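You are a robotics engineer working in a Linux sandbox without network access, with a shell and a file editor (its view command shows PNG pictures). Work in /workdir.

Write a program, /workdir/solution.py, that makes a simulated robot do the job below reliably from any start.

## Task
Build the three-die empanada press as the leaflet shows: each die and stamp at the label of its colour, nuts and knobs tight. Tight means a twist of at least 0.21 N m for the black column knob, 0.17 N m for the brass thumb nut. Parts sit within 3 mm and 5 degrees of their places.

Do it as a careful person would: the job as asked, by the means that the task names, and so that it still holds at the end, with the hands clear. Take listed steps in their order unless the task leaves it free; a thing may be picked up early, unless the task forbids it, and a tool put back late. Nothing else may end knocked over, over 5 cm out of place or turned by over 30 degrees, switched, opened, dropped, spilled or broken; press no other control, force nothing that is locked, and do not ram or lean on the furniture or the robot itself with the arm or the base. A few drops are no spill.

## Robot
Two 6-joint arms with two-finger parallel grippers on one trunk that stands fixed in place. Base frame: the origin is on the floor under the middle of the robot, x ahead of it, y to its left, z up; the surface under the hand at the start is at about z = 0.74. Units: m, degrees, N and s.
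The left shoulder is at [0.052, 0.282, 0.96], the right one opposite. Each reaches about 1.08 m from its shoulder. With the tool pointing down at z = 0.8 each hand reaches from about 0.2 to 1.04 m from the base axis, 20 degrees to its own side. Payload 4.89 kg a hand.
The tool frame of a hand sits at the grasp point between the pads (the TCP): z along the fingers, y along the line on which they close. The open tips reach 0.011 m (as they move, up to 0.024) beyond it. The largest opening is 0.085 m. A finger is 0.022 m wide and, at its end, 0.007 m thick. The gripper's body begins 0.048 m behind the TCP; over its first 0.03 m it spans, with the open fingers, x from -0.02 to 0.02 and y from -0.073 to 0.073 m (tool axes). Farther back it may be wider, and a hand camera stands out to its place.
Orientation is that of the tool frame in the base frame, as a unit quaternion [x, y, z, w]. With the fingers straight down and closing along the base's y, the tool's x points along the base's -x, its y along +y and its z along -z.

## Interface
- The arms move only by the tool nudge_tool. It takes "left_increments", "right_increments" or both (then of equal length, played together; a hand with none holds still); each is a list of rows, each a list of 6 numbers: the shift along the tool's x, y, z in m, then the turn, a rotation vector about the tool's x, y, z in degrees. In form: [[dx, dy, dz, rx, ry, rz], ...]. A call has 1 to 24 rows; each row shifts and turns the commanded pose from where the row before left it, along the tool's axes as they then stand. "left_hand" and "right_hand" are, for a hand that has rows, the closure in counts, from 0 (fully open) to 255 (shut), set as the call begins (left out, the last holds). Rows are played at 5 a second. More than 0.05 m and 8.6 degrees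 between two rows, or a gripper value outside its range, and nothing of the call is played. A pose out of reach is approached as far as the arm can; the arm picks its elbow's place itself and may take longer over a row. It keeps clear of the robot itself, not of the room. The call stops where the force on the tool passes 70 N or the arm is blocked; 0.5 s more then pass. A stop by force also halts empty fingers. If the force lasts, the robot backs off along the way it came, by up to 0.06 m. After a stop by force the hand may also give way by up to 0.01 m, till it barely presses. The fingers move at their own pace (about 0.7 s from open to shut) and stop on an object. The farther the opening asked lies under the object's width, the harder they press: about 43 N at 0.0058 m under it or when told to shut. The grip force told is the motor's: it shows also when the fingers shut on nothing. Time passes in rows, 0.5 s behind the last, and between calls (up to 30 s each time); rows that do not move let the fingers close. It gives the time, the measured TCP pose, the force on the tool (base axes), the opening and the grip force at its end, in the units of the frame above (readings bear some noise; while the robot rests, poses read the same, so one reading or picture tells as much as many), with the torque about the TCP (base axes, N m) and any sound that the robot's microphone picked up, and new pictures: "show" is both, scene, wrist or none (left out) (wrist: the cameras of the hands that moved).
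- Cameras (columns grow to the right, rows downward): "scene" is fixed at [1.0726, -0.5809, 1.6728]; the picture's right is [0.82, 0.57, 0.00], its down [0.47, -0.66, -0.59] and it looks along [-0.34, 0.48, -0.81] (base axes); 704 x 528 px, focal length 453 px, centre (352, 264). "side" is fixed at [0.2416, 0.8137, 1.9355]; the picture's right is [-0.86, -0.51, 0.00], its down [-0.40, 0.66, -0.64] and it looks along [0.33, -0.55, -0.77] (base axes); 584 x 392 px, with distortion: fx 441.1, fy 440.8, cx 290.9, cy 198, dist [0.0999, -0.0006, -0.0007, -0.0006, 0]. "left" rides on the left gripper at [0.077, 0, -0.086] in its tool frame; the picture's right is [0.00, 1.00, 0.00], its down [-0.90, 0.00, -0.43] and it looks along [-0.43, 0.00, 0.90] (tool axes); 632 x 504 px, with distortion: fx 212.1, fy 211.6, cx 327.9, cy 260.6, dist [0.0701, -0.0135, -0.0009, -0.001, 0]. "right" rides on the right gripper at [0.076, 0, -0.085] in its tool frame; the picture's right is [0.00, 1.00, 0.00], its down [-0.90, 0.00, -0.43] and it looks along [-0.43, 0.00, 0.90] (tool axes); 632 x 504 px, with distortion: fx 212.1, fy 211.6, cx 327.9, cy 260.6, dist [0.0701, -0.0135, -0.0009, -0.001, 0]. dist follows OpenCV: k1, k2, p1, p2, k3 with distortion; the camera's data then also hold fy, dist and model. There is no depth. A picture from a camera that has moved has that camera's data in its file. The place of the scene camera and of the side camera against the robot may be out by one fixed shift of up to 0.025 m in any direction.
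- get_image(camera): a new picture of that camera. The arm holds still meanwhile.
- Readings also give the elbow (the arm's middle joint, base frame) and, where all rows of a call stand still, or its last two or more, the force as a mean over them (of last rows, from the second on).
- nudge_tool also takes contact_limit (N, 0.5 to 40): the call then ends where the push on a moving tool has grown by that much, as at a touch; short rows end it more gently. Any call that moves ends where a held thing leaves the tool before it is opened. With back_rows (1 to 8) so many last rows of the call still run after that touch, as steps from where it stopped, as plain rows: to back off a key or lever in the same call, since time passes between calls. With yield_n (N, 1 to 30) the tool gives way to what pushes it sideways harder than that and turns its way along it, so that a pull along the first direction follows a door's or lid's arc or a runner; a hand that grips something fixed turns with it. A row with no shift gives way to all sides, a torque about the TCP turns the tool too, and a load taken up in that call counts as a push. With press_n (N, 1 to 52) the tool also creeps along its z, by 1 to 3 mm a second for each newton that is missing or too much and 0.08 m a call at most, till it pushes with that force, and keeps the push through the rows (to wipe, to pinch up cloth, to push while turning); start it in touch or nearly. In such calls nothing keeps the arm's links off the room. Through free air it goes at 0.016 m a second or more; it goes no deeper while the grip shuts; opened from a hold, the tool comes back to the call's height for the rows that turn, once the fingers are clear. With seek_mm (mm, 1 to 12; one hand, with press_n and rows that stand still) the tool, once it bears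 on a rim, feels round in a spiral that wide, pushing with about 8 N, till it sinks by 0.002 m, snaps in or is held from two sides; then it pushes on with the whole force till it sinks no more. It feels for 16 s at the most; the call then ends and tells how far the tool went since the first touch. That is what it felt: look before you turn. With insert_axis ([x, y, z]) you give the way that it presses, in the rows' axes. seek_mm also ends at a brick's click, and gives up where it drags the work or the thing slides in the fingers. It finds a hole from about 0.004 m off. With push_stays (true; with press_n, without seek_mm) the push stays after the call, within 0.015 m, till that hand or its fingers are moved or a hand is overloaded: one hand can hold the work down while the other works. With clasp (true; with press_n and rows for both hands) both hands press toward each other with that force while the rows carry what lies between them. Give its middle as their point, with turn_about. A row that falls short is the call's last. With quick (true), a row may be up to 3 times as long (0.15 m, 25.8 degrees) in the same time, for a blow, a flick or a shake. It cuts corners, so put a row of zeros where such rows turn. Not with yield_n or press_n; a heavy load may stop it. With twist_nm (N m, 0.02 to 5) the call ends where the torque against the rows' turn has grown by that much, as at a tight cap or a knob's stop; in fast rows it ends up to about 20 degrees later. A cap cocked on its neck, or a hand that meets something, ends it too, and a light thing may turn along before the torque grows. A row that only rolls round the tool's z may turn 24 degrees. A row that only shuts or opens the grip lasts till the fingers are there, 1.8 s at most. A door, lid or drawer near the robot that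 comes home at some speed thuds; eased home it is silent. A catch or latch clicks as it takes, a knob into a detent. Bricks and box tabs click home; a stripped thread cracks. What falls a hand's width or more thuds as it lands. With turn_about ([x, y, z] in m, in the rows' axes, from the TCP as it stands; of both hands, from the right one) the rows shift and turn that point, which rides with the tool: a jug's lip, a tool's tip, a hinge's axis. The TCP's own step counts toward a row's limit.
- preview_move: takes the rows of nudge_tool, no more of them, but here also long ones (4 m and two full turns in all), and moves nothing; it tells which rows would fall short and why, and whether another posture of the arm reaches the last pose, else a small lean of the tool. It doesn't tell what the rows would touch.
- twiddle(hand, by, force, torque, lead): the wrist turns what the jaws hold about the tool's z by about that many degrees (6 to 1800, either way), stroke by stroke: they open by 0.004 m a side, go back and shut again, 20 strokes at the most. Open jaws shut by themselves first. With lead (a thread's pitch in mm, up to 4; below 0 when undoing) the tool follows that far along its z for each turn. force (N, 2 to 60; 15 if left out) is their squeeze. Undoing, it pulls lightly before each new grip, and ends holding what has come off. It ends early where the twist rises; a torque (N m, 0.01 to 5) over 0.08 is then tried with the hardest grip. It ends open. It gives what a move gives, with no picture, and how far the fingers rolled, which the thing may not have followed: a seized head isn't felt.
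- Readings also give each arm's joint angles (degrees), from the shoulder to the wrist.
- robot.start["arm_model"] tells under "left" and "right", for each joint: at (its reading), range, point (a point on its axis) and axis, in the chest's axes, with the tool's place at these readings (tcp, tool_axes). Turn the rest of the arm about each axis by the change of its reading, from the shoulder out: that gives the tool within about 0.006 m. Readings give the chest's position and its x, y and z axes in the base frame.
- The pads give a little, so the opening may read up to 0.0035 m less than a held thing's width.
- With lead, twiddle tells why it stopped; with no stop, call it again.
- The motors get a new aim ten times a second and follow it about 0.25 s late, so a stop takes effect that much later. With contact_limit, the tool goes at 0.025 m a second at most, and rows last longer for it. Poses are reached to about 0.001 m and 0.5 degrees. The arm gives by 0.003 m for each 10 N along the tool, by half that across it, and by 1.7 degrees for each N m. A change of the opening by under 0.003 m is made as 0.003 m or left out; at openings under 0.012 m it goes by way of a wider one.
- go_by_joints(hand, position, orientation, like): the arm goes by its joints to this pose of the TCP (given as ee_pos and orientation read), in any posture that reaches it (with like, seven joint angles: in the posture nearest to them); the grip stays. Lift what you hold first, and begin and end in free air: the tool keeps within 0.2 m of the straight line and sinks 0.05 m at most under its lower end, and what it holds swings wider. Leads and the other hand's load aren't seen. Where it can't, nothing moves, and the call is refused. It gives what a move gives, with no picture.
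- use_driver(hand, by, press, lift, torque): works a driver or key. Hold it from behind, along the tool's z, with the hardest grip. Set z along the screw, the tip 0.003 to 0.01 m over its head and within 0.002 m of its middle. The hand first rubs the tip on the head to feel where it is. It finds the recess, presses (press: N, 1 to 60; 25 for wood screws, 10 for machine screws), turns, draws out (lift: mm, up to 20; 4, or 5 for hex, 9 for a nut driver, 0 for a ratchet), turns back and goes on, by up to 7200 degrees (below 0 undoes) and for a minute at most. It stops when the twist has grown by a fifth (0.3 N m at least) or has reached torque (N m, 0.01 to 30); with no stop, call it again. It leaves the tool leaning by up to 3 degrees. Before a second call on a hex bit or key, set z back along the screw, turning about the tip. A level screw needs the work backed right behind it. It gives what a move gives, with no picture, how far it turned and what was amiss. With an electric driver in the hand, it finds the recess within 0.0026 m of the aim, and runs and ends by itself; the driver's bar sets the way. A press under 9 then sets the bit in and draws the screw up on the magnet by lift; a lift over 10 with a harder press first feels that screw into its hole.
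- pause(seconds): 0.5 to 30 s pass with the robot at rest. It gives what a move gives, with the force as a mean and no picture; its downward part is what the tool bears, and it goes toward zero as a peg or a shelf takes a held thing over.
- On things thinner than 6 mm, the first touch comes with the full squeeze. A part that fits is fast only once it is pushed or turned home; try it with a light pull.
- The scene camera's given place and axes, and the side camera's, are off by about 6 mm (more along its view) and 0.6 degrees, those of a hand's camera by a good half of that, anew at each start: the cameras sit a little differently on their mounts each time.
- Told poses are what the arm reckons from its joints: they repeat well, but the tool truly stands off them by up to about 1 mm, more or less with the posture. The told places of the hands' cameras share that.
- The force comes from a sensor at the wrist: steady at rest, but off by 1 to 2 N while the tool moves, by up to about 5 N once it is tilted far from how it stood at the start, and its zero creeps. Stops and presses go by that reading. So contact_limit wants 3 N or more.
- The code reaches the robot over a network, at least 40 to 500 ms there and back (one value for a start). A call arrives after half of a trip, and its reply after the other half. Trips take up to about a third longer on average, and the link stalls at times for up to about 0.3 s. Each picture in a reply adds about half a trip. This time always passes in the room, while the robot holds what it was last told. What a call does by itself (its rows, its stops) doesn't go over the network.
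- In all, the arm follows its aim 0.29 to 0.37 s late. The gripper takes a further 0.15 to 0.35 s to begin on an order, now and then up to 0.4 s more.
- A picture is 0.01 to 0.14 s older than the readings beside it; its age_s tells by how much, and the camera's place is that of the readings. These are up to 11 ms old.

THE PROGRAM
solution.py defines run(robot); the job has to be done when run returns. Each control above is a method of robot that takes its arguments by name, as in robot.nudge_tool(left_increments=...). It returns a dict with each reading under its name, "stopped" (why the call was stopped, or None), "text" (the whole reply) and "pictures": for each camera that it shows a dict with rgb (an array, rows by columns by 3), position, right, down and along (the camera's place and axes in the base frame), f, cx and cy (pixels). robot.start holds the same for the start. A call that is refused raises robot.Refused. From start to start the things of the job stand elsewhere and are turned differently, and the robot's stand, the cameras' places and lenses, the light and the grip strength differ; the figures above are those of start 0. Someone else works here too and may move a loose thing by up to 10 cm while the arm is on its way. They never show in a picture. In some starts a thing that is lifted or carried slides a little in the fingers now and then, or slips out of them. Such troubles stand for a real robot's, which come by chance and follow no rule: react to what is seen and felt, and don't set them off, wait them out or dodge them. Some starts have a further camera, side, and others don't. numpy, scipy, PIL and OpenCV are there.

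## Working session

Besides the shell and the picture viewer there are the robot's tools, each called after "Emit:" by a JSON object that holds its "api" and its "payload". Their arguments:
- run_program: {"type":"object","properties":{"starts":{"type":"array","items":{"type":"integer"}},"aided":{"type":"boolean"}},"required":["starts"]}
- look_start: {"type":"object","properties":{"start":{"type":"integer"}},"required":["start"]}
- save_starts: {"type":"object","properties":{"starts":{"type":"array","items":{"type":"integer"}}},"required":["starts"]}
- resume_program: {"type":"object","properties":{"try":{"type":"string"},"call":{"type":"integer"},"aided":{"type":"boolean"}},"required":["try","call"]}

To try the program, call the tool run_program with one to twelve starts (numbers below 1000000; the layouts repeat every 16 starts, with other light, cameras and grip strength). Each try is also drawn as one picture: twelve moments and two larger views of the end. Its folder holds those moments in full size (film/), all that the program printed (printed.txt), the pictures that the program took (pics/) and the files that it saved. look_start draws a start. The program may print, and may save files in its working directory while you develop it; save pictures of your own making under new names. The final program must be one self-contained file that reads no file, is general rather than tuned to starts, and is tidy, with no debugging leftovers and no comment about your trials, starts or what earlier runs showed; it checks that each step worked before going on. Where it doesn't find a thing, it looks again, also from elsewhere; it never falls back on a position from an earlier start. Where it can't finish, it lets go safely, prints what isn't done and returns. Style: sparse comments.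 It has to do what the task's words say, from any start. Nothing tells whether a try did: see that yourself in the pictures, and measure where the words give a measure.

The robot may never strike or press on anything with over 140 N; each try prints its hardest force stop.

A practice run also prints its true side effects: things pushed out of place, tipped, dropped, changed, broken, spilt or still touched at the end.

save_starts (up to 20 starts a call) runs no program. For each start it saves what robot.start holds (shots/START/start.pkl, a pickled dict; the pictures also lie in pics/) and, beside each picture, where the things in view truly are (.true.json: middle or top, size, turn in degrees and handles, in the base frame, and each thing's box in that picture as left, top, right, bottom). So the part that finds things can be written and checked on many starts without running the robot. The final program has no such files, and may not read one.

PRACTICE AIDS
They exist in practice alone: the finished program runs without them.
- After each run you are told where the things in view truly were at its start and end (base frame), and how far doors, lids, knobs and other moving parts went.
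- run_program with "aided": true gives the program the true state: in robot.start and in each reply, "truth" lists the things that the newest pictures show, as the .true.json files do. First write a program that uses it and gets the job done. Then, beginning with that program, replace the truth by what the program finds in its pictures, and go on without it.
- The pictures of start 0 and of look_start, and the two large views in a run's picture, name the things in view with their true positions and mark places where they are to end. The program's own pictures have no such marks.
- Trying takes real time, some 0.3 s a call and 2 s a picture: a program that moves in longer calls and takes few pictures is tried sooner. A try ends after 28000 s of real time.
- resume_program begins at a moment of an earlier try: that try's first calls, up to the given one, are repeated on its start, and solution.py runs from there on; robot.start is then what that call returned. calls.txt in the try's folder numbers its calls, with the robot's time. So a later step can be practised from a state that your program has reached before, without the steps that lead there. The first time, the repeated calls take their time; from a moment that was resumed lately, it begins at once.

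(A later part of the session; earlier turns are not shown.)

```bash
cd /workdir; wc -l src/*.py; cat dev/mk.sh; cat dev/hook.py; ls dev; ls runs | tail -15
```

```text
   163 src/a_geo.py
   192 src/b_models.py
   238 src/c_vision.py
   170 src/c_world.py
   230 src/c_x_strays.py
   141 src/d_arm.py
   356 src/e_plan.py
   475 src/f_job.py
   167 src/f_more.py
   159 src/g_steps.py
  2291 total
#!/bin/bash
# usage: mk.sh '<cfg json>'
cd /workdir; echo "${1:-{\}}" > dev/cfg.json; cat src/[a-z]_*.py dev/hook.py > solution.py; python3 -c "import ast;ast.parse(open('solution.py').read())"; cat dev/cfg.json


# ---- development hooks (not part of the final program)
import pickle, os, time, traceback, glob, json
CFG=json.load(open('/workdir/dev/cfg.json'))
def fmt(w):
    if isinstance(w,np.ndarray): return '['+' '.join('%.4g'%round(float(x),3 if np.abs(w).max()<1.2 and len(w)==2 else 2 if np.abs(w).max()<1 else 1) for x in w.ravel())+']'
    if isinstance(w,(float,np.floating)): return '%.2f'%w
    if isinstance(w,tuple): return '('+','.join(fmt(x) for x in w)+')'
    return str(w)
N=[0];LOG=[None]
def _note(self,*w):
    LOG[0].write('%d %.0f '%(N[0],self.link.reply['time'])+' '.join(fmt(x) for x in w)+'\n');LOG[0].flush()
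Handler.note=_note
_call=Link.call
def call(self,control,**a):
    r=_call(self,control,**a);N[0]+=1
    ex=[l for l in r['text'].split('\n') if not l.startswith(('left_','right_','chest','time','left joints','right joints')) and 'changed by as much as was asked' not in l]
    if ex: LOG[0].write('%d    ! %s\n'%(N[0],' | '.join(ex)[:230]))
    return r
Link.call=call
_view=Arm.view
def view(self):
    v=_view(self);os.makedirs('v',exist_ok=True)
    pic=dict(self.link.reply['pictures'][self.name]);cv2.imwrite('v/%03d.png'%N[0],np.asarray(pic.pop('rgb'))[...,2::-1])
    room=JOB[0].room
    pickle.dump(dict(truth=self.link.reply.get('truth'),pic=pic,tool=v.tool,opening=v.opening,mount=self.mount.copy(),arm=self.name,in_hand=self.in_hand,held=self.held and self.held.kind,parts=[(p.kind,p.T,p.colour,p.fitted) for p in room.others()]),open('v/%03d.pkl'%N[0],'wb'))
    return v
Arm.view=view
JOB=[None]
def dump(job,name):
    r=job.room
    st=dict(n=N[0],step=job.index,flav=r.flavours,table=r.table,base=r.base.T,bench=r.bench,leaflet=r.leaflets[0].T,spots=r.spots,parts=[{k:v for k,v in p.__dict__.items() if k!='shape'} for p in r.parts],
      arms=[dict(mount=a.mount,frames=a.frames,parked=a.parked,aim=a.aim,flipped=a.flipped) for a in job.arms])
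    pickle.dump(st,open('state_%03d.pkl'%N[0],'wb'))
def restore(job,st):
    r=job.room;r.flavours=st['flav'];r.table=st['table'];r.base=Part('base',st['base']);r.base.fitted=True;r.bench=st['bench'];r.leaflets=[Part('leaflet',st['leaflet'],fitted=True)];r.spots=st['spots']
    for d in st['parts']:
        p=Part(d['kind'],d['T']);p.__dict__.update(d);r.parts.append(p)
    for a,d in zip(job.arms,st['arms']): a.__dict__.update(d)
    N[0]=st['n'];job.index=st['step']-CFG.get('back',0)
def _done(self,name):
    self.index+=1;self.note('DONE',name,'cpu %.0f'%time.process_time());dump(self,name)
    if name==CFG.get('until'): raise KeyboardInterrupt
Job.done=_done
TIME_LIMIT=CFG.get('limit',3000)
if CFG.get('noscrew'): Fitter.screw=lambda self,part,*a:None
def run(robot):
    LOG[0]=open('log.txt','w');job=JOB[0]=Job(robot);job.index=0
    if robot.start['time']>0:
        best=None
        for f in glob.glob('/workdir/runs/*/state_*.pkl'):
            st=pickle.load(open(f,'rb'))
            d=sum(np.linalg.norm(a['aim'][:3,3]-b.tool[:3,3]) for a,b in zip(st['arms'],job.arms))
            if any(f.startswith('/workdir/runs/%s/state_%03d'%tuple(x)) for x in CFG.get('resume',[])) and (best is None or d<best[0]): best=(d,st,f)
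        restore(job,best[1]);job.note('resumed',best[2],best[0])
    try:
        if CFG.get('script'): exec(open('/workdir/dev/'+CFG['script']).read(),dict(globals(),job=job,robot=robot))
        else: job.build(job.index)
    except KeyboardInterrupt: pass
    except Exception:
        LOG[0].write(traceback.format_exc()[-900:]);print(traceback.format_exc()[-200:])
    LOG[0].close()
ba0.py
ba1.py
bases.pkl
cal0.npy
cal6.pkl
cam.py
cfg.json
col0.py
dry.py
e1.py
e2.py
e3.py
ed.py
fake.py
hook.py
id.pkl
kin.py
leaflets.pkl
lib0.py
lib1.py
lib2.py
m1.py
mk.sh
mont.py
off.py
s_drops.py
s_hand.py
s_hit.py
s_knob.py
s_t.py
s_tq.py
samp.py
t1.py
t2.py
t3.py
t_id.py
t_id.sh
t_right.py
t_show.py
vis0.py
025_start31
025_start4
025_start9
026_start32
026_start33
026_start34
026_start35
026_start36
026_start37
026_start38
026_start39
026_start40
026_start44
026_start46
026_start47
```

```bash
cd /workdir; cat src/a_geo.py src/b_models.py
```

```text
"""Assembles the three-die empanada press, guided by the two hand cameras and the wrist force."""
import contextlib
import functools
import itertools
import math

import cv2
import numpy as np
from scipy.ndimage import gaussian_filter, label as label_patches, map_coordinates
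from scipy.spatial.distance import cdist
from scipy.spatial.transform import Rotation

MM = 0.001
UP = np.array([0.0, 0.0, 1.0])


class Failed(Exception):
    """A step did not work out; it may be tried again."""


# ---------------------------------------------------------------- frames

def rx(deg):
    c, s = math.cos(math.radians(deg)), math.sin(math.radians(deg))
    return np.array([[1, 0, 0], [0, c, -s], [0, s, c]])


def ry(deg):
    c, s = math.cos(math.radians(deg)), math.sin(math.radians(deg))
    return np.array([[c, 0, s], [0, 1, 0], [-s, 0, c]])


def rz(deg):
    c, s = math.cos(math.radians(deg)), math.sin(math.radians(deg))
    return np.array([[c, -s, 0], [s, c, 0], [0, 0, 1]])


def from_rotvec(v):
    return cv2.Rodrigues(np.array(v, float))[0]


def rotvec(R):
    return Rotation.from_matrix(R).as_rotvec()


def pose(p=(0, 0, 0), R=None):
    T = np.eye(4)
    T[:3, 3] = p
    if R is not None:
        T[:3, :3] = R
    return T


def inverse(T):
    return pose(-T[:3, :3].T @ T[:3, 3], T[:3, :3].T)


def apply(T, points):
    return np.asarray(points) @ T[:3, :3].T + T[:3, 3]


def shifted(T, d):
    return pose(T[:3, 3] + d, T[:3, :3])


def turned(T, R, centre):
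    return pose(centre + R @ (T[:3, 3] - centre), R @ T[:3, :3])


def spun(T, deg, centre):
    return turned(T, rz(deg), centre)


def between(A, B, step, turn):
    """Poses from just after A up to B, no more than a step and a turn (degrees) apart."""
    d, v = B[:3, 3] - A[:3, 3], rotvec(A[:3, :3].T @ B[:3, :3])
    n = max(1, math.ceil(max(np.linalg.norm(d) / step, math.degrees(np.linalg.norm(v)) / turn) - 1e-6))
    return [pose(A[:3, 3] + d * k / n, A[:3, :3] @ from_rotvec(v * k / n)) for k in range(1, n + 1)]


def wrap(deg, period=360):
    return (deg + period / 2) % period - period / 2


def yaw_of(T):
    return math.degrees(math.atan2(T[1, 0], T[0, 0]))


def tilt_of(T):
    return math.degrees(math.acos(np.clip(T[2, 2], -1, 1)))


def apart(A, B):
    return float(np.linalg.norm(A[:2, 3] - B[:2, 3]))


def tool_axes(heading, lean, spin):
    """Fingers leaning towards a heading. Spin 0 has the camera below the hand, 180 above it."""
    return rz(heading) @ ry(-lean) @ rz(spin) @ np.diag([-1.0, 1.0, -1.0])


# ---------------------------------------------------------------- arm and gripper

JOINT_LOW = np.array([-168, -93, 0, 8, -64, -168, -173.5])
JOINT_HIGH = np.array([168, 110, 0, 162, 271, 168, 173.5])
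UPPER_ARM, FOREARM, WRIST_OFFSET, WRIST_LINK, HAND = 0.425, 0.392, 0.134, 0.1, 0.242
FLIP_TOOL = np.diag([-1.0, 1.0, -1.0])


def shoulder(side):
    return np.array([0.06, 0.42 * side, 0.96])


def joints_for(side, T, flipped=False):
    """Joint angles for a tool pose, or None where it is out of reach."""
    w = T[:3, 3] - HAND * T[:3, 2] - shoulder(side)
    r = math.hypot(w[0], w[1])
    if r < 0.25:
        return None
    pan = math.degrees(math.atan2(w[1], w[0]) + side * math.asin(WRIST_OFFSET / r))
    M = rz(-pan) @ T[:3, :3] @ FLIP_TOOL
    sway = math.degrees(math.asin(max(-1.0, min(1.0, -M[1, 2]))))
    pitch = math.degrees(math.atan2(M[0, 2], M[2, 2]))
    roll = math.degrees(math.atan2(M[1, 0], M[1, 1]))
    if flipped:
        sway, pitch, roll = 180 - sway, pitch + 180, roll + 180
    u = math.sqrt(r * r - WRIST_OFFSET ** 2) - WRIST_LINK * math.cos(math.radians(pitch))
    v = w[2] + WRIST_LINK * math.sin(math.radians(pitch))
    c = (u * u + v * v - UPPER_ARM ** 2 - FOREARM ** 2) / (2 * UPPER_ARM * FOREARM)
    if abs(c) > 1:
        return None
    bend = math.acos(c)
    lift = math.atan2(u, v) - math.atan2(FOREARM * math.sin(bend), UPPER_ARM + FOREARM * c)
    lift, bend = math.degrees(lift), math.degrees(bend)
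    q = np.array([-side * pan, lift, 0, bend, (lift + bend - pitch + 76) % 360 - 76,
                  wrap(90 + side * sway), wrap(side * roll)])
    return q if (q >= JOINT_LOW).all() and (q <= JOINT_HIGH).all() else None


def arm_at(side, q):
    """The tool pose, and balls (x, y, z, radius) that cover the forearm and the wrist."""
    A = rz(-side * q[0])
    B = A @ ry(q[1] + q[3] - q[4])
    R = B @ rx(side * (q[5] - 90)) @ rz(side * q[6]) @ FLIP_TOOL
    elbow = shoulder(side) + A @ ry(q[1])[:, 2] * UPPER_ARM
    forearm_end = elbow + A @ ry(q[1] + q[3])[:, 2] * FOREARM
    knuckle = forearm_end - side * WRIST_OFFSET * A[:, 1]
    wrist = knuckle + WRIST_LINK * B[:, 0]
    chain = [(elbow, forearm_end, 0.05), (forearm_end + side * 0.02 * A[:, 1], knuckle, 0.046),
             (knuckle - 0.03 * B[:, 0], wrist, 0.047), (wrist - 0.02 * R[:, 2], wrist + 0.11 * R[:, 2], 0.046)]
    f = np.linspace(0, 1, 6)[:, None]
    balls = np.vstack([np.c_[a + (b - a) * f, np.full(6, r)] for a, b, r in chain])
    return pose(wrist + HAND * R[:, 2], R), balls


def tip_reach(opening):
    """How far the finger tips lie beyond the TCP."""
    return math.sqrt(0.0575 ** 2 - (opening / 2 - 0.0057) ** 2) - 0.033


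def counts(opening):
    return int(np.clip(round(255 * (1 - opening / 0.085)), 0, 255))


# ---------------------------------------------------------------- shapes of the parts

def rectangle(w, h, x=0.0, y=0.0):
    return np.array([[-w, -h], [w, -h], [w, h], [-w, h]]) / 2 + [x, y]


def circle(diameter, x=0.0, y=0.0, n=24):
    a = np.arange(n) * 2 * np.pi / n
    return np.c_[np.cos(a), np.sin(a)] * diameter / 2 / math.cos(math.pi / n) + [x, y]


def mirrored(half):
    return np.array(half + [(-x, y) for x, y in reversed(half)], float)


def outline(polygon, coarseness=1.0):
    """Points along a polygon, with their tangents and outward normals."""
    points, tangents = [], []
    for a, b in zip(polygon, np.roll(polygon, -1, 0)):
        length = np.linalg.norm(b - a)
        n = max(1, round(min(length / (3.5 * MM), math.sqrt(length / (0.3 * MM))) / coarseness))
        points += [a + (b - a) * (k + 0.5) / n for k in range(n)]
        tangents += [(b - a) / length] * n
    tangents = np.array(tangents)
    return np.array(points), tangents, tangents[:, ::-1] * [1, -1]


def with_z(xy, z):
    return np.c_[xy, np.full(len(xy), z)]


class Prism:
    """An upright convex prism, given in mm. The upright edges of a smooth one show only in its outline."""

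    def __init__(self, polygon, z0, z1, seen=True, smooth=False):
        self.polygon, self.z0, self.z1, self.seen = np.array(polygon) * MM, z0 * MM, z1 * MM, seen
        self.smooth = smooth or len(polygon) > 8
        side = np.roll(self.polygon, -1, 0) - self.polygon
        self.normals = side[:, ::-1] * [1, -1] / np.linalg.norm(side, axis=1, keepdims=True)
        self.planes = np.vstack([with_z(self.normals, 0), UP, -UP])
        self.offsets = np.r_[(self.normals * self.polygon).sum(1), self.z1, -self.z0]
        self.corners = np.vstack([with_z(self.polygon, self.z0), with_z(self.polygon, self.z1)])
        self.low, self.high = self.corners.min(0), self.corners.max(0)

    def edges(self):
        """Rows of: point, tangent, the normals of the two faces that meet there, and whether they crease."""
        p, t, n = outline(self.polygon)
        rows = [np.c_[with_z(p, z), with_z(t, 0), with_z(n, 0), np.tile(face, (len(p), 1)), np.ones(len(p))]
                for z, face in ((self.z1, UP), (self.z0, -UP))]
        count = max(2, min(8, round((self.z1 - self.z0) / (4 * MM))))
        m = len(self.polygon)
        for k in range(count):
            z = self.z0 + (self.z1 - self.z0) * (k + 0.5) / count
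            rows.append(np.c_[with_z(self.polygon, z), np.tile(UP, (m, 1)), with_z(self.normals, 0),
                              with_z(np.roll(self.normals, 1, 0), 0), np.full(m, not self.smooth)])
        return np.vstack(rows)

    def hides(self, points, eye, margin):
        """Which of the points lie behind this prism, grown by the margin, as seen from the eye."""
        gap = self.offsets + margin - points @ self.planes.T
        rate = (eye - points) @ self.planes.T
        t = gap / np.where(np.abs(rate) < 1e-12, 1e-12, rate)
        enter = np.where(rate < 0, t, 0).max(1)
        leave = np.where(rate >= 0, t, 1).min(1)
        return leave > np.maximum(enter, 0)

    def ranges(self, eye, rays):
        """How far the rays go from the eye before they meet this prism."""
        rate = rays @ np.float32(self.planes.T)
        t = np.float32(self.offsets - self.planes @ eye) / np.where(np.abs(rate) < 1e-9, 1e-9, rate)
        enter = np.where(rate < 0, t, 0).max(-1)
        return np.where(np.where(rate >= 0, t, 9).min(-1) > enter, enter, np.inf)

    def distance(self, points):
        flat = (points[:, :2] @ self.normals.T - self.offsets[:-2]).max(1)
        if not self.smooth:
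            box = np.maximum(self.low[:2] - points[:, :2], points[:, :2] - self.high[:2])
            flat = np.where((box > 0).all(1), np.hypot(box[:, 0], box[:, 1]), flat)
        tall = np.maximum(self.z0 - points[:, 2], points[:, 2] - self.z1)
        return np.where((flat > 0) & (tall > 0), np.hypot(flat, tall), np.maximum(flat, tall))


class Shape:
    """Prisms, the first being the main body, and outlines (marks) on its top face."""

    def __init__(self, prisms, marks=(), period=360, bore=None):
        self.prisms, self.period = prisms, period
        body = prisms[0]
        self.top, self.height = body.z1, max(p.z1 for p in prisms)
        self.marks = [np.array(m) * MM for m in marks]
        rows = [p.edges() for p in prisms if p.seen]
        for p, t, _ in map(outline, self.marks):
            rows.append(np.c_[with_z(p, self.top), with_z(t, 0), np.tile([0, 0, 1, 0, 0, 1, 1], (len(p), 1))])
        if bore:
            p, t, _ = outline(circle(bore, n=20) * MM)
            rows.append(np.c_[with_z(p, 0), with_z(t, 0), np.tile([0, 0, -1, 0, 0, -1, 1], (len(p), 1))])
        self.edges = np.vstack(rows)
        self.corners = np.vstack([p.corners for p in prisms])
        self.radius = float(np.linalg.norm(self.corners[:, :2], axis=1).max())
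        self.centre = np.array([0, 0, self.height / 2])
        face = outline(body.polygon)
        self.face = with_z(face[0] - 3 * MM * face[2], self.top)
        e = body.edges()
        e = e[np.random.default_rng(0).permutation(len(e))[:110]]
        outwards = e[:, 6:9] + e[:, 9:12]
        self.skin = np.c_[e[:, :3], outwards / np.linalg.norm(outwards, axis=1, keepdims=True)]

    def edges_seen(self, eye):
        e = self.edges
        a, b = (((eye - e[:, :3]) * e[:, k:k + 3]).sum(1) > 0 for k in (6, 9))
        e = e[(a != b) | (a & b & (e[:, 12] > 0))]
        if len(self.prisms) > 1:
            e = e[~np.any([p.hides(e[:, :3], eye, -0.3 * MM) for p in self.prisms], 0)]
        return e[:, :3], e[:, 3:6]


STATIONS = (-80 * MM, 0.0, 80 * MM)
COLUMNS = (-145 * MM, 145 * MM)
STUDS = (-40 * MM, 40 * MM)
PLATEN_Z = 68 * MM
SHAPES = {
    'die': Shape([Prism(rectangle(76, 48), 0, 20)],
                 [mirrored([(6.3, -11.5), (17.5, -6.6), (25.3, 2), (28, 13.3), (25.6, 17.4)])]),
    'pad': Shape([Prism(mirrored([(6, -13.3), (17, -8.5), (24.2, 0.2), (26.6, 10.3), (25, 13.5)]), 0, 12)]),
    'spring': Shape([Prism(circle(22), 0, 55)], period=0),
    'platen': Shape([Prism(rectangle(320, 54), 3.5, 14)] + [Prism(circle(5.7, x, n=12), 14, 47) for x in (-40, 40)],
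                    [circle(16.8, -145, n=16), circle(12.8, 145, n=16), [(-125, 0), (-115, -22), (-105, 0)]]
                    + [rectangle(17.8, 17.8, x) for x in (-80, 0, 80)]),
    'collar': Shape([Prism(circle(26), 0, 9)], [circle(8.6, n=12)], period=0),
    'knob': Shape([Prism(circle(30), 7, 22), Prism(circle(17), 0, 7, seen=False)], period=0),
    'stamp': Shape([Prism(circle(28), 22, 34), Prism(rectangle(15, 15), 0, 22, seen=False)], period=0),
    'shank': Shape([Prism(rectangle(14.9, 14.9), 0.5, 22, smooth=True), Prism(circle(28), 22, 34, seen=False)],
                   period=90),
    'bar': Shape([Prism(rectangle(196, 24), 0, 10)], [circle(7.6, x, n=12) for x in (-40, 40)], period=180),
    'nut': Shape([Prism(circle(22.7), 5, 19), Prism(circle(15), 0, 5, seen=False)], period=0),
    'base': Shape([Prism(rectangle(338, 102), 0, 18)]
                  + [Prism(circle(d, x), 18, 83) for d, x in ((15, -145), (11, 145))]
                  + [Prism(circle(7, x, n=12), 83, 103) for x in (-145, 145)], period=180),
    'leaflet': Shape([Prism([(-3, 0), (340, 0), (167, 340)], -222, 222)]),
}
# Parts whose underside shows when they have tipped over.
WHOLE = {kind: Shape([Prism(p.polygon / MM, p.z0 / MM, p.z1 / MM) for p in SHAPES[kind].prisms], period=0, bore=bore)
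         for kind, bore in (('knob', 7.6), ('nut', 6), ('stamp', None))}
LABELS = [rectangle(60, 14.3, x / MM, -40) * MM for x in STATIONS]

# Carries prisms whose outline is drawn in y and z, and whose height runs along x.
SIDEWAYS = pose(R=np.array([[0.0, 0, 1], [1, 0, 0], [0, 1, 0]]))


def finger_prisms(opening):
    """The gripper as prisms, beginning with the two finger tips."""
    w, t = opening / 2 / MM, tip_reach(opening) / MM
    pieces = [([(w, t), (w, t - 38), (w + 15, t - 38), (w + 7.5, t)], 11),
              ([(w + 2, t - 37), (w + 2, t - 52), (w + 31, t - 64), (w + 29, t - 52), (w + 15, t - 30)], 14),
              ([(w + 1, t - 42), (7, -60), (7, -74), (w + 14, -74), (w + 14, t - 42)], 20),
              ([(w + 12, t - 39), (w + 31, t - 58), (62 + w / 4, -72), (60, -88), (20, -88)], 14)]
    prisms = [Prism(cv2.convexHull(np.float32(points) * np.float32([side, 1]))[:, 0].astype(float), -half, half)
              for points, half in pieces for side in (1, -1)]
    return prisms + [Prism(rectangle(76, 38, 0, -115), -38, 38), Prism(rectangle(70, 48, 0, -72), -20, 20),
                     Prism(rectangle(34, 38, 0, -101), -55, -30)]


@functools.lru_cache(maxsize=None)
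def hand_balls(opening_mm):
    """Balls that cover the gripper and its camera, as rows (x, y, z, radius) in the tool frame."""
    balls = [[0.075, y, -0.102, 0.03] for y in (-0.015, 0.015)] + [[0.045, 0, -0.115, 0.025]]
    for k, prism in enumerate(finger_prisms(opening_mm * MM)):
        step, radius = (5.6 * MM, 0) if k < 2 else (10 * MM, 3 * MM)
        ring = np.vstack([np.linspace(a, b, math.ceil(np.linalg.norm(b - a) / step), endpoint=False)
                          for a, b in zip(prism.polygon, np.roll(prism.polygon, -1, 0))])
        for x in np.linspace(prism.z0, prism.z1, math.ceil((prism.z1 - prism.z0) / step) + 1):
            balls += [[x, y, z, radius] for y, z in ring]
    return np.array(balls)


class Part:
    def __init__(self, kind, T, colour=None, fitted=False):
        self.kind, self.shape, self.T, self.colour = kind, SHAPES[kind], T, colour
        self.fitted, self.lost, self.faint, self.squared, self.turned = fitted, False, False, False, 0.0

    @property
    def centre(self):
        return apply(self.T, self.shape.centre)

    @property
    def corners(self):
        return apply(self.T, self.shape.corners)

    def __str__(self):
        return f'{self.colour} {self.kind}' if self.colour else self.kind
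```

```bash
cd /workdir; cat src/c_vision.py src/c_world.py
```

```text
# ---------------------------------------------------------------- pictures

TABLE_Z = 0.74
BENCH_LOW, BENCH_HIGH = np.array([0.52, -0.68]), np.array([1.16, 0.74])
BENCH_GRID = with_z(np.mgrid[0.62:0.95:0.012, -0.45:0.5:0.012].reshape(2, -1).T, TABLE_Z)


def sample(image, uv):
    uv = uv.astype(np.float32)
    if uv.ndim == 2:
        return sample(image, uv[None])[0]
    return cv2.remap(image, uv[..., 0], uv[..., 1], cv2.INTER_LINEAR, borderMode=cv2.BORDER_REPLICATE)


@functools.lru_cache(maxsize=None)
def pixel_rays(size, lens, dist):
    fx, fy, cx, cy = lens
    uv = np.float32(np.indices(size)[::-1].reshape(2, -1).T)
    xy = cv2.undistortPoints(uv[:, None], np.array([[fx, 0, cx], [0, fy, cy], [0, 0, 1]]), np.array(dist, float))
    rays = with_z(xy[:, 0], 1).reshape(*size, 3)
    return np.float32(rays / np.linalg.norm(rays, axis=2, keepdims=True))


def hidden(points, eye, parts):
    behind = np.zeros(len(points), bool)
    for part in parts:
        to = inverse(part.T)
        for prism in part.shape.prisms:
            behind |= prism.hides(apply(to, points), apply(to, eye), -0.3 * MM if part.fitted else MM)
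    return behind


class View:
    """A hand camera's picture. `mount` corrects the camera's told place and axes, and is shared by its views."""

    def __init__(self, picture, tool, opening, mount):
        self.rgb = np.asarray(picture['rgb'])[..., :3]
        self.image = cv2.GaussianBlur(self.rgb.astype(np.float32), (0, 0), 0.6)
        u, _, v = np.linalg.svd(np.array([picture['right'], picture['down'], picture['along']], float).T)
        self.told = pose(picture['position'], u @ v)
        self.focal = np.array([picture['f'], picture.get('fy', picture['f'])])
        self.middle = np.array([picture['cx'], picture['cy']])
        self.dist = picture.get('dist', [0] * 5)
        self.tool, self.opening, self.mount = tool, opening, mount
        self.fingers = finger_prisms(opening)
        self.free = np.zeros(self.rgb.shape[:2], np.uint8)
        self.free[5:-5, 5:-5] = 1
        for prism in self.fingers:
            corners = apply(inverse(self.camera) @ tool @ SIDEWAYS, prism.corners)
            uv = self.pixels(corners[corners[:, 2] > 0.008])
            cv2.fillConvexPoly(self.free, cv2.convexHull(np.int32(uv)), 0)
        self.free = cv2.erode(self.free, np.ones((13, 13), np.uint8)).astype(np.float32)
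        uv = self.project(BENCH_GRID)
        colours = sample(self.image, uv)[sample(self.free, uv) > 0.99]
        self.table = np.median(colours if len(colours) > 20 else self.image[self.free > 0], axis=0)

    @property
    def camera(self):
        return self.told @ pose(self.mount[:3], from_rotvec(self.mount[3:]))

    def pixels(self, q):
        z = np.maximum(q[..., 2], 1e-3)
        x, y = np.clip(q[..., 0] / z, -2.2, 2.2), np.clip(q[..., 1] / z, -2.2, 2.2)
        k1, k2, p1, p2, k3 = self.dist
        r = np.minimum(x * x + y * y, 4.0)
        g = 1 + r * (k1 + r * (k2 + r * k3))
        xy = np.stack([x * g + 2 * p1 * x * y + p2 * (r + 2 * x * x),
                       y * g + p1 * (r + 2 * y * y) + 2 * p2 * x * y], -1)
        return xy * self.focal.astype(q.dtype) + self.middle.astype(q.dtype)

    def project(self, points):
        return self.pixels(apply(inverse(self.camera), points))

    def shows(self, points, others=(), close=False):
        """Which points are in sight. With `close` they may lie in front of the fingers."""
        eye, uv = self.camera[:3, 3], self.project(points)
        clear = sample(self.free, uv) > 0.99
        if close:
            to = inverse(self.tool @ SIDEWAYS)
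            clear = ~np.any([p.hides(apply(to, points), apply(to, eye), 1.2 * MM) for p in self.fingers], 0)
            clear &= ((uv > 6) & (uv < np.array(self.rgb.shape[1::-1]) - 6)).all(1)
        clear[clear] = ~hidden(points[clear], eye, others)
        return clear

    def depth(self, prism, T):
        """The range to a prism in every pixel."""
        to = inverse(T) @ self.camera
        rays = pixel_rays(self.free.shape, (*self.focal, *self.middle), tuple(self.dist))
        depth, window = np.full(self.free.shape, np.inf, np.float32), np.s_[:, :]
        q = apply(inverse(to), prism.corners)
        if np.ptp(prism.corners, axis=0).max() < 0.1:
            uv = self.pixels(q)
            (x0, y0), (x1, y1) = (np.int32(np.clip(u, 0, 9999)) for u in (uv.min(0) - 5, uv.max(0) + 6))
            window = np.s_[y0:y1, x0:x1]
        if q[:, 2].max() > 0:
            depth[window] = prism.ranges(to[:3, 3], rays[window] @ np.float32(to[:3, :3].T))
        return depth

    def tint(self, rgb):
        """Lightness, red against green and green against blue, all relative to the table."""
        c = np.log((rgb + 10) / (self.table + 10))
        return np.stack([c.mean(-1), c[..., 0] - c[..., 1], c[..., 1] - c[..., 2]], -1)

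    def edges_near(self, points, tangents, reach, weights=None):
        """For each model point: the best edge across it within reach, its normal and its strength."""
        uv = self.project(points)
        along = self.project(points + tangents * 1e-4) - uv
        along /= np.linalg.norm(along, axis=1, keepdims=True) + 1e-12
        normal = along[:, ::-1] * [1, -1]
        steps = np.arange(-reach - 1.0, reach + 1.1, 0.5)
        line = uv[:, None] + steps[None, :, None] * normal[:, None]
        profile = sum(sample(self.image, line + k * along[:, None]) for k in (-1, 0, 1)) / 3
        slope = profile[:, 2:] - profile[:, :-2]
        if weights is None:
            slope = np.linalg.norm(slope, axis=2) * 15 / np.sqrt(profile[:, 1:-1].mean(2) + 60)
        else:
            slope = (slope * weights[:, None]).sum(2)
        steps = steps[2:-2]
        peak = (slope[:, 1:-1] >= slope[:, 2:]) & (slope[:, 1:-1] > slope[:, :-2])
        merit = np.sqrt(np.maximum(slope[:, 1:-1], 0)) * peak * np.exp(-0.7 * (steps / reach) ** 2)
        best, k = merit.argmax(1), np.arange(len(points))
        a, b, c = slope[k, best], slope[k, best + 1], slope[k, best + 2]
        offset = steps[best] + np.clip(0.25 * (a - c) / np.minimum(a - 2 * b + c, -1e-6), -0.5, 0.5)
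        return uv + offset[:, None] * normal, normal, b * (merit.max(1) > 0)


def solve(residuals, x, spread, scale, rounds=3):
    """Robust Gauss-Newton on pixel residuals, with a prior of the given spread around zero."""
    free = np.flatnonzero(spread)
    for _ in range(rounds):
        r, weight = residuals(x)
        J = np.array([(residuals(x + 1e-5 * np.eye(len(x))[k])[0] - r) / 1e-5 for k in free]).T
        weight = weight / (1 + (r / scale) ** 2)
        prior = 1 / spread[free] ** 2
        x = x.copy()
        x[free] -= np.linalg.solve(J.T @ (J * weight[:, None]) + np.diag(prior), J.T @ (weight * r) + prior * x[free])
    return x


def moved(T, x, centre, axes=np.eye(3)):
    return shifted(turned(T, from_rotvec(axes @ x[3:6]), centre), axes @ x[:3])


def trust(strength):
    return np.clip((strength - 4) / 8, 0, 1)


def fit(shape, T, views, spread, others=(), reaches=(4, 2.5, 1.5), close=False, axes=np.eye(3)):
    """Fits a shape's edges to the views. Returns its pose, the share of edges found and how many are in sight."""
    centre, x, spread = apply(T, shape.centre), np.zeros(6), np.array(spread, float)
    sights = []
    for view in views:
        p, t = shape.edges_seen(apply(inverse(T), view.camera[:3, 3]))
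        keep = view.shows(apply(T, p), others, close)
        if keep.sum() >= 8:
            sights.append((view, p[keep], t[keep]))
    if not sights:
        return T, 0.0, 0
    for reach in reaches:
        now = moved(T, x, centre, axes)
        found = [v.edges_near(apply(now, p), t @ now[:3, :3].T, reach) for v, p, t in sights]
        weight = trust(np.concatenate([f[2] for f in found]))

        def residuals(x):
            at = moved(T, x, centre, axes)
            return np.concatenate([((v.project(apply(at, p)) - uv) * n).sum(1)
                                   for (v, p, _), (uv, n, _) in zip(sights, found)]), weight
        x = solve(residuals, x, spread, 0.3 * reach)
    r = residuals(x)[0]
    return moved(T, x, centre, axes), float(np.mean(weight * np.exp(-(r / 1.2) ** 2))), len(r)


def leeway(mm, degrees):
    return np.r_[np.array(mm) * MM, np.radians(degrees)]


def lying_freely(part):
    return leeway((20, 20, 0), (0, 0, 15 if part.shape.period or abs(part.T[2, 2]) < 0.98 else 0))


def tint_of(shape, T, views):
    points = apply(T, shape.face)
    tints = [v.tint(sample(v.image, v.project(points)))[v.shows(points)] for v in views]
    tints = np.vstack(tints)
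    return np.median(tints, axis=0) if len(tints) else np.zeros(3)


class Plane:
    """The views laid over one another on a level plane: the mean edge direction and the mean tint."""
    CELL = 1.8 * MM

    def __init__(self, views, z, low, high):
        self.low = np.array(low)
        xs, ys = (np.arange(a, b, self.CELL) for a, b in zip(low, high))
        points = np.stack(np.broadcast_arrays(xs[None], ys[:, None], z), -1).astype(np.float32)
        total = np.zeros(points.shape[:2], np.float32)
        self.edge, self.tint = total.astype(np.complex64), np.zeros_like(points)
        for view in views:
            q = cv2.transform(points, np.float32(inverse(view.camera)[:3]))
            uv = view.pixels(q).astype(np.float32)
            weight = cv2.erode(sample(view.free, uv), np.ones((3, 3))) * (0.09 / np.maximum((q * q).sum(2), 0.06)) ** 2
            if weight.max() < 0.02:
                continue
            tint = view.tint(sample(view.image, uv))
            gx, gy = (cv2.Sobel(tint, cv2.CV_32F, *d, scale=0.125) for d in ((1, 0), (0, 1)))
            doubled = (gx * gx - gy * gy).sum(2) + 2j * (gx * gy).sum(2)
            self.edge += weight * doubled / (np.abs(doubled) + 0.03 ** 2)
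            self.tint += weight[..., None] * tint
            total += weight
        self.seen = total > 0.04
        self.edge = (self.edge / (total + 0.02)).astype(np.complex64)
        self.tint = (self.tint / (total[..., None] + 0.02)).astype(np.float32)

    def match(self, shape, gate, count):
        """The places (x, y, yaw) where the shape's top face fits best."""
        pieces = [outline(p) for p in [shape.prisms[0].polygon] + shape.marks]
        points, normals = np.vstack([p[0] for p in pieces]), np.vstack([p[2] for p in pieces])
        pad = int(shape.radius / self.CELL) + 2
        edge = np.pad(self.edge, pad)
        stride = 2 if shape.radius > 0.06 else 1
        rows, columns = (stride * k for k in np.nonzero(gate[::stride, ::stride]))
        flat = (rows + pad) * edge.shape[1] + columns + pad
        best, best_yaw = np.full(len(flat), -1.0), np.zeros(len(flat))
        for yaw in np.arange(0, shape.period or 1, math.degrees(3 * MM / shape.radius)):
            R = rz(yaw)[:2, :2]
            cells = np.rint(points @ R.T / self.CELL).astype(int)
            facing = np.conj((normals @ R.T @ [1, 1j]) ** 2).astype(np.complex64)
            score = (edge.ravel()[flat[:, None] + cells[:, 1] * edge.shape[1] + cells[:, 0]] @ facing).real
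            best_yaw = np.where(score > best, yaw, best_yaw)
            best = np.maximum(best, score)
        xy, places = self.low + np.c_[columns, rows] * self.CELL, []
        while len(places) < count and len(best) and best.max() > 0.12 * len(points):
            k = best.argmax()
            places.append((*xy[k], best_yaw[k], best[k] / len(points)))
            best[np.linalg.norm(xy - xy[k], axis=1) < 12 * MM] = -1
        return places


# ---------------------------------------------------------------- finding things

HUES = {'red': 8, 'orange': 50, 'yellow': 76, 'green': 122, 'blue': -128}
LABEL_EDGE = {'red': (1, -0.5, 0), 'yellow': (1, 0, -0.5), 'green': (0, 1, -1)}
STOCK = {'platen': 1, 'bar': 1, 'die': 3, 'pad': 3, 'stamp': 3, 'knob': 2, 'collar': 2, 'nut': 2, 'spring': 2}
FLAVOURS = ('red', 'yellow', 'green')
# Where a fit may start from, against the place that the top face suggests.
SEEDS = {'die': [pose(), pose(R=rz(180))], 'platen': [pose(), pose(R=rz(180))],
         'spring': [pose()] + [pose(7 * MM * rz(a)[:, 0]) for a in range(0, 360, 60)]}


def hue_off(tint, colour):
    return np.abs(wrap(np.degrees(np.arctan2(tint[..., 2], tint[..., 1])) - HUES[colour]))


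def flavour_of(tint):
    return min(FLAVOURS, key=lambda c: hue_off(tint, c))


def could_be(kind, tint):
    """Whether a tint on the top face suits a kind of part."""
    light, vivid = tint[..., 0], np.hypot(tint[..., 1], tint[..., 2])

    def near(colour, degrees):
        return (hue_off(tint, colour) < degrees) & (vivid > 0.16)
    if kind in ('die', 'stamp'):
        return near('red', 24) | near('yellow', 20) | near('green', 26)
    if kind in ('platen', 'pad'):
        return (vivid < 0.4) & (light > (0.03 if kind == 'pad' else -0.9))
    if kind in ('knob', 'spring'):
        return (vivid < 0.45) & (light < (-0.35 if kind == 'knob' else -0.15))
    return {'base': near('green', 40), 'bar': near('blue', 35), 'collar': near('orange', 17),
            'nut': near('yellow', 22)}[kind]


def find_base(views, table):
    shape = SHAPES['base']
    plane = Plane(views, table + shape.top, BENCH_LOW, BENCH_HIGH)
    green = cv2.blur(could_be('base', plane.tint).astype(np.float32), (35, 35))
    places = plane.match(shape, green > 0.7, 1)
    if not places:
        return None
    x, y, yaw, _ = places[0]
    _, T, tints = max((find_labels(plane, pose([x, y, table], rz(yaw + turn))) for turn in (0, 180)),
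                      key=lambda found: found[0])
    return T, min(itertools.permutations(FLAVOURS), key=lambda order: sum(map(hue_off, tints, order)))


def find_labels(plane, T):
    """Shifts the base to where its labels stand out most. Returns their contrast, that pose and their tints."""
    shifts = np.mgrid[-24:25:1.5, -24:25:1.5].reshape(2, -1).T * MM
    p, _, n = map(np.vstack, zip(*(outline(label) for label in LABELS)))
    inside, outside = (sample(plane.tint, (apply(T, with_z(p + d * MM * n, 0))[:, :2] + shifts[:, None] - plane.low)
                              / plane.CELL)[..., 1:] for d in (-2.5, 2.5))
    ground = np.median(outside, axis=1, keepdims=True)
    contrast = (np.linalg.norm(inside - ground, axis=2) - np.linalg.norm(outside - ground, axis=2)).mean(1)
    best = contrast.argmax()
    tints = [np.r_[0, np.median(part, axis=0)] for part in np.split(inside[best], len(LABELS))]
    return contrast[best], shifted(T, np.r_[shifts[best], 0]), tints


def calibrate(views, T, order, height_doubt):
    """Fits one camera's mount, and the base as that arm reckons it, to the labels."""
    shape, mount = SHAPES['base'], views[0].mount
    pieces = [outline(label, 0.4) for label in LABELS]
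    points = with_z(np.vstack([p[0] for p in pieces]), shape.top + 0.5 * MM)
    tangents = with_z(np.vstack([p[1] for p in pieces]), 0)
    weights = np.vstack([np.tile(LABEL_EDGE[c], (len(p[0]), 1)) for c, p in zip(order, pieces)])
    spread = np.r_[[6 * MM] * 3, [0.01] * 3, 0.02, 0.02, height_doubt, 0, 0, 0.1]
    x, base = np.r_[mount, np.zeros(6)], Part('base', T, fitted=True)
    for reach in (8, 8, 6, 4, 3, 2, 2):
        base.T = now = moved(T, x[6:], T[:3, 3])
        found = []
        for view in views:
            keep = view.shows(apply(now, points), [base])
            if keep.sum() > 20:
                p = points[keep]
                found.append((view, p, *view.edges_near(apply(now, p), tangents[keep] @ now[:3, :3].T, reach,
                                                        weights[keep])))
        if len(found) < 3:
            raise Failed('the labels of the base are not in sight')
        weight = trust(np.concatenate([f[4] for f in found]))

        def residuals(x):
            mount[:] = x[:6]
            at = moved(T, x[6:], T[:3, 3])
            return np.concatenate([((v.project(apply(at, p)) - uv) * n).sum(1) for v, p, uv, n, _ in found]), weight
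        x = solve(residuals, x, spread, reach / 6)
    if np.median(np.abs(residuals(x)[0])) > 0.6 or np.abs(mount[:3]).max() > 0.02:
        raise Failed('the pictures of the labels do not agree')
    return moved(T, x[6:], T[:3, 3])


def largest_patch(plane, mask):
    """The convex outline of the mask's largest patch, thin lines and specks left out."""
    mask = cv2.morphologyEx(np.uint8(mask & plane.seen), cv2.MORPH_OPEN, np.ones((11, 11), np.uint8))
    if not mask.any():
        raise Failed('the table and the leaflet are not in sight')
    _, labels, stats, _ = cv2.connectedComponentsWithStats(cv2.dilate(mask, np.ones((15, 15), np.uint8)))
    cells = np.argwhere((labels == 1 + stats[1:, cv2.CC_STAT_AREA].argmax()) & (mask > 0))[:, ::-1]
    return cv2.approxPolyDP(cv2.convexHull(np.float32(plane.low + cells * Plane.CELL)), 4 * MM, True)[:, 0]


def find_bench(views, base):
    """The outline of the plain table top, and the leaflet that stands behind the base."""
    ground = Plane(views, base[2, 3], BENCH_LOW, BENCH_HIGH)
    light, vivid = ground.tint[..., 0], np.hypot(ground.tint[..., 1], ground.tint[..., 2])
    bench = largest_patch(ground, (vivid < 0.07) & (np.abs(light + 0.1) < 0.45))
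    cells = np.indices(light.shape)[::-1].reshape(2, -1).T
    x, y, _ = apply(inverse(base), with_z(ground.low + cells * Plane.CELL, 0)).T.reshape(3, *light.shape)
    behind = (y > 0.05) & (y < 0.2) & (np.abs(x) < 0.45)
    paper = largest_patch(ground, behind & (vivid > 0.09) & (hue_off(ground.tint, 'orange') < 40) & (light > -0.6))
    sides = np.roll(paper, -1, 0) - paper
    k = (sides @ base[:2, 0]).argmax()
    foot = pose(np.r_[paper[k] + sides[k] / 2, base[2, 3]], rz(math.degrees(math.atan2(sides[k, 1], sides[k, 0]))))
    return bench, Part('leaflet', foot @ SIDEWAYS, fitted=True)


def inside(polygon, xy):
    return cv2.pointPolygonTest(polygon, (float(xy[0]), float(xy[1])), True)


def footprint(part, margin=0.0):
    xy = part.corners[:, None, :2] + circle(2 * margin, n=8)
    return cv2.convexHull(np.float32(xy.reshape(-1, 2) / MM))


def clash(a, b, margin=0.0):
    """Whether the footprints of two parts come nearer than the margin."""
    if apart(a.T, b.T) > a.shape.radius + b.shape.radius + a.shape.height + b.shape.height + margin:
        return False
    return cv2.intersectConvexConvex(footprint(a, margin), footprint(b))[0] > 25


def nearest_views(shape, T, views, count=4):
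    near = sorted(views, key=lambda v: np.linalg.norm(v.camera[:3, 3] - T[:3, 3]))
    return list(itertools.islice((v for v in near if v.shows(apply(T, shape.face)).mean() > 0.5), count))


def detect(wanted, views, table, known, low=BENCH_LOW, high=BENCH_HIGH):
    """Finds upright parts on the table, as many of each kind as wanted, clear of the known ones."""
    ground = Plane(views, table, low, high)
    plain = (np.hypot(ground.tint[..., 1], ground.tint[..., 2]) < 0.13) & (np.abs(ground.tint[..., 0] + 0.2) < 0.55)
    seen = cv2.blur(ground.seen.astype(np.float32), (61, 61))
    on_table = cv2.blur((plain & ground.seen).astype(np.float32), (61, 61)) > 0.4 * seen
    places = []
    for kind, count in wanted.items():
        shape = SHAPES[kind]
        plane = Plane(views, table + shape.top, low, high)
        gate = on_table & (cv2.blur(np.abs(plane.edge), (21, 21)) > 0.08)
        window = int(0.7 * np.ptp(shape.prisms[0].polygon[:, 1]) / Plane.CELL) | 1
        gate &= cv2.blur(could_be(kind, plane.tint).astype(np.float32), (window, window)) > 0.45
        places += [(merit, kind, pose([x, y, table], rz(yaw)))
                   for x, y, yaw, merit in plane.match(shape, gate, 4 * count + 6)]
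    found = []
    for merit, kind, T in sorted(places, key=lambda p: -p[0]):
        shape, part = SHAPES[kind], Part(kind, T)
        if sum(p.kind == kind for p in found) == wanted[kind] or any(clash(part, p) for p in known + found):
            continue
        near = nearest_views(shape, T, views)
        part.T, share, _ = max((fit(shape, T @ seed, near, lying_freely(part), known + found)
                                for seed in SEEDS.get(kind, [pose()])), key=lambda f: f[1])
        tint = tint_of(shape, part.T, near)
        if share < 0.55 or share + merit < (0.9 if kind == 'spring' else 1.15) or not could_be(kind, tint):
            continue
        if kind in ('die', 'stamp'):
            part.colour = flavour_of(tint)
        found.append(part)
    return found
```

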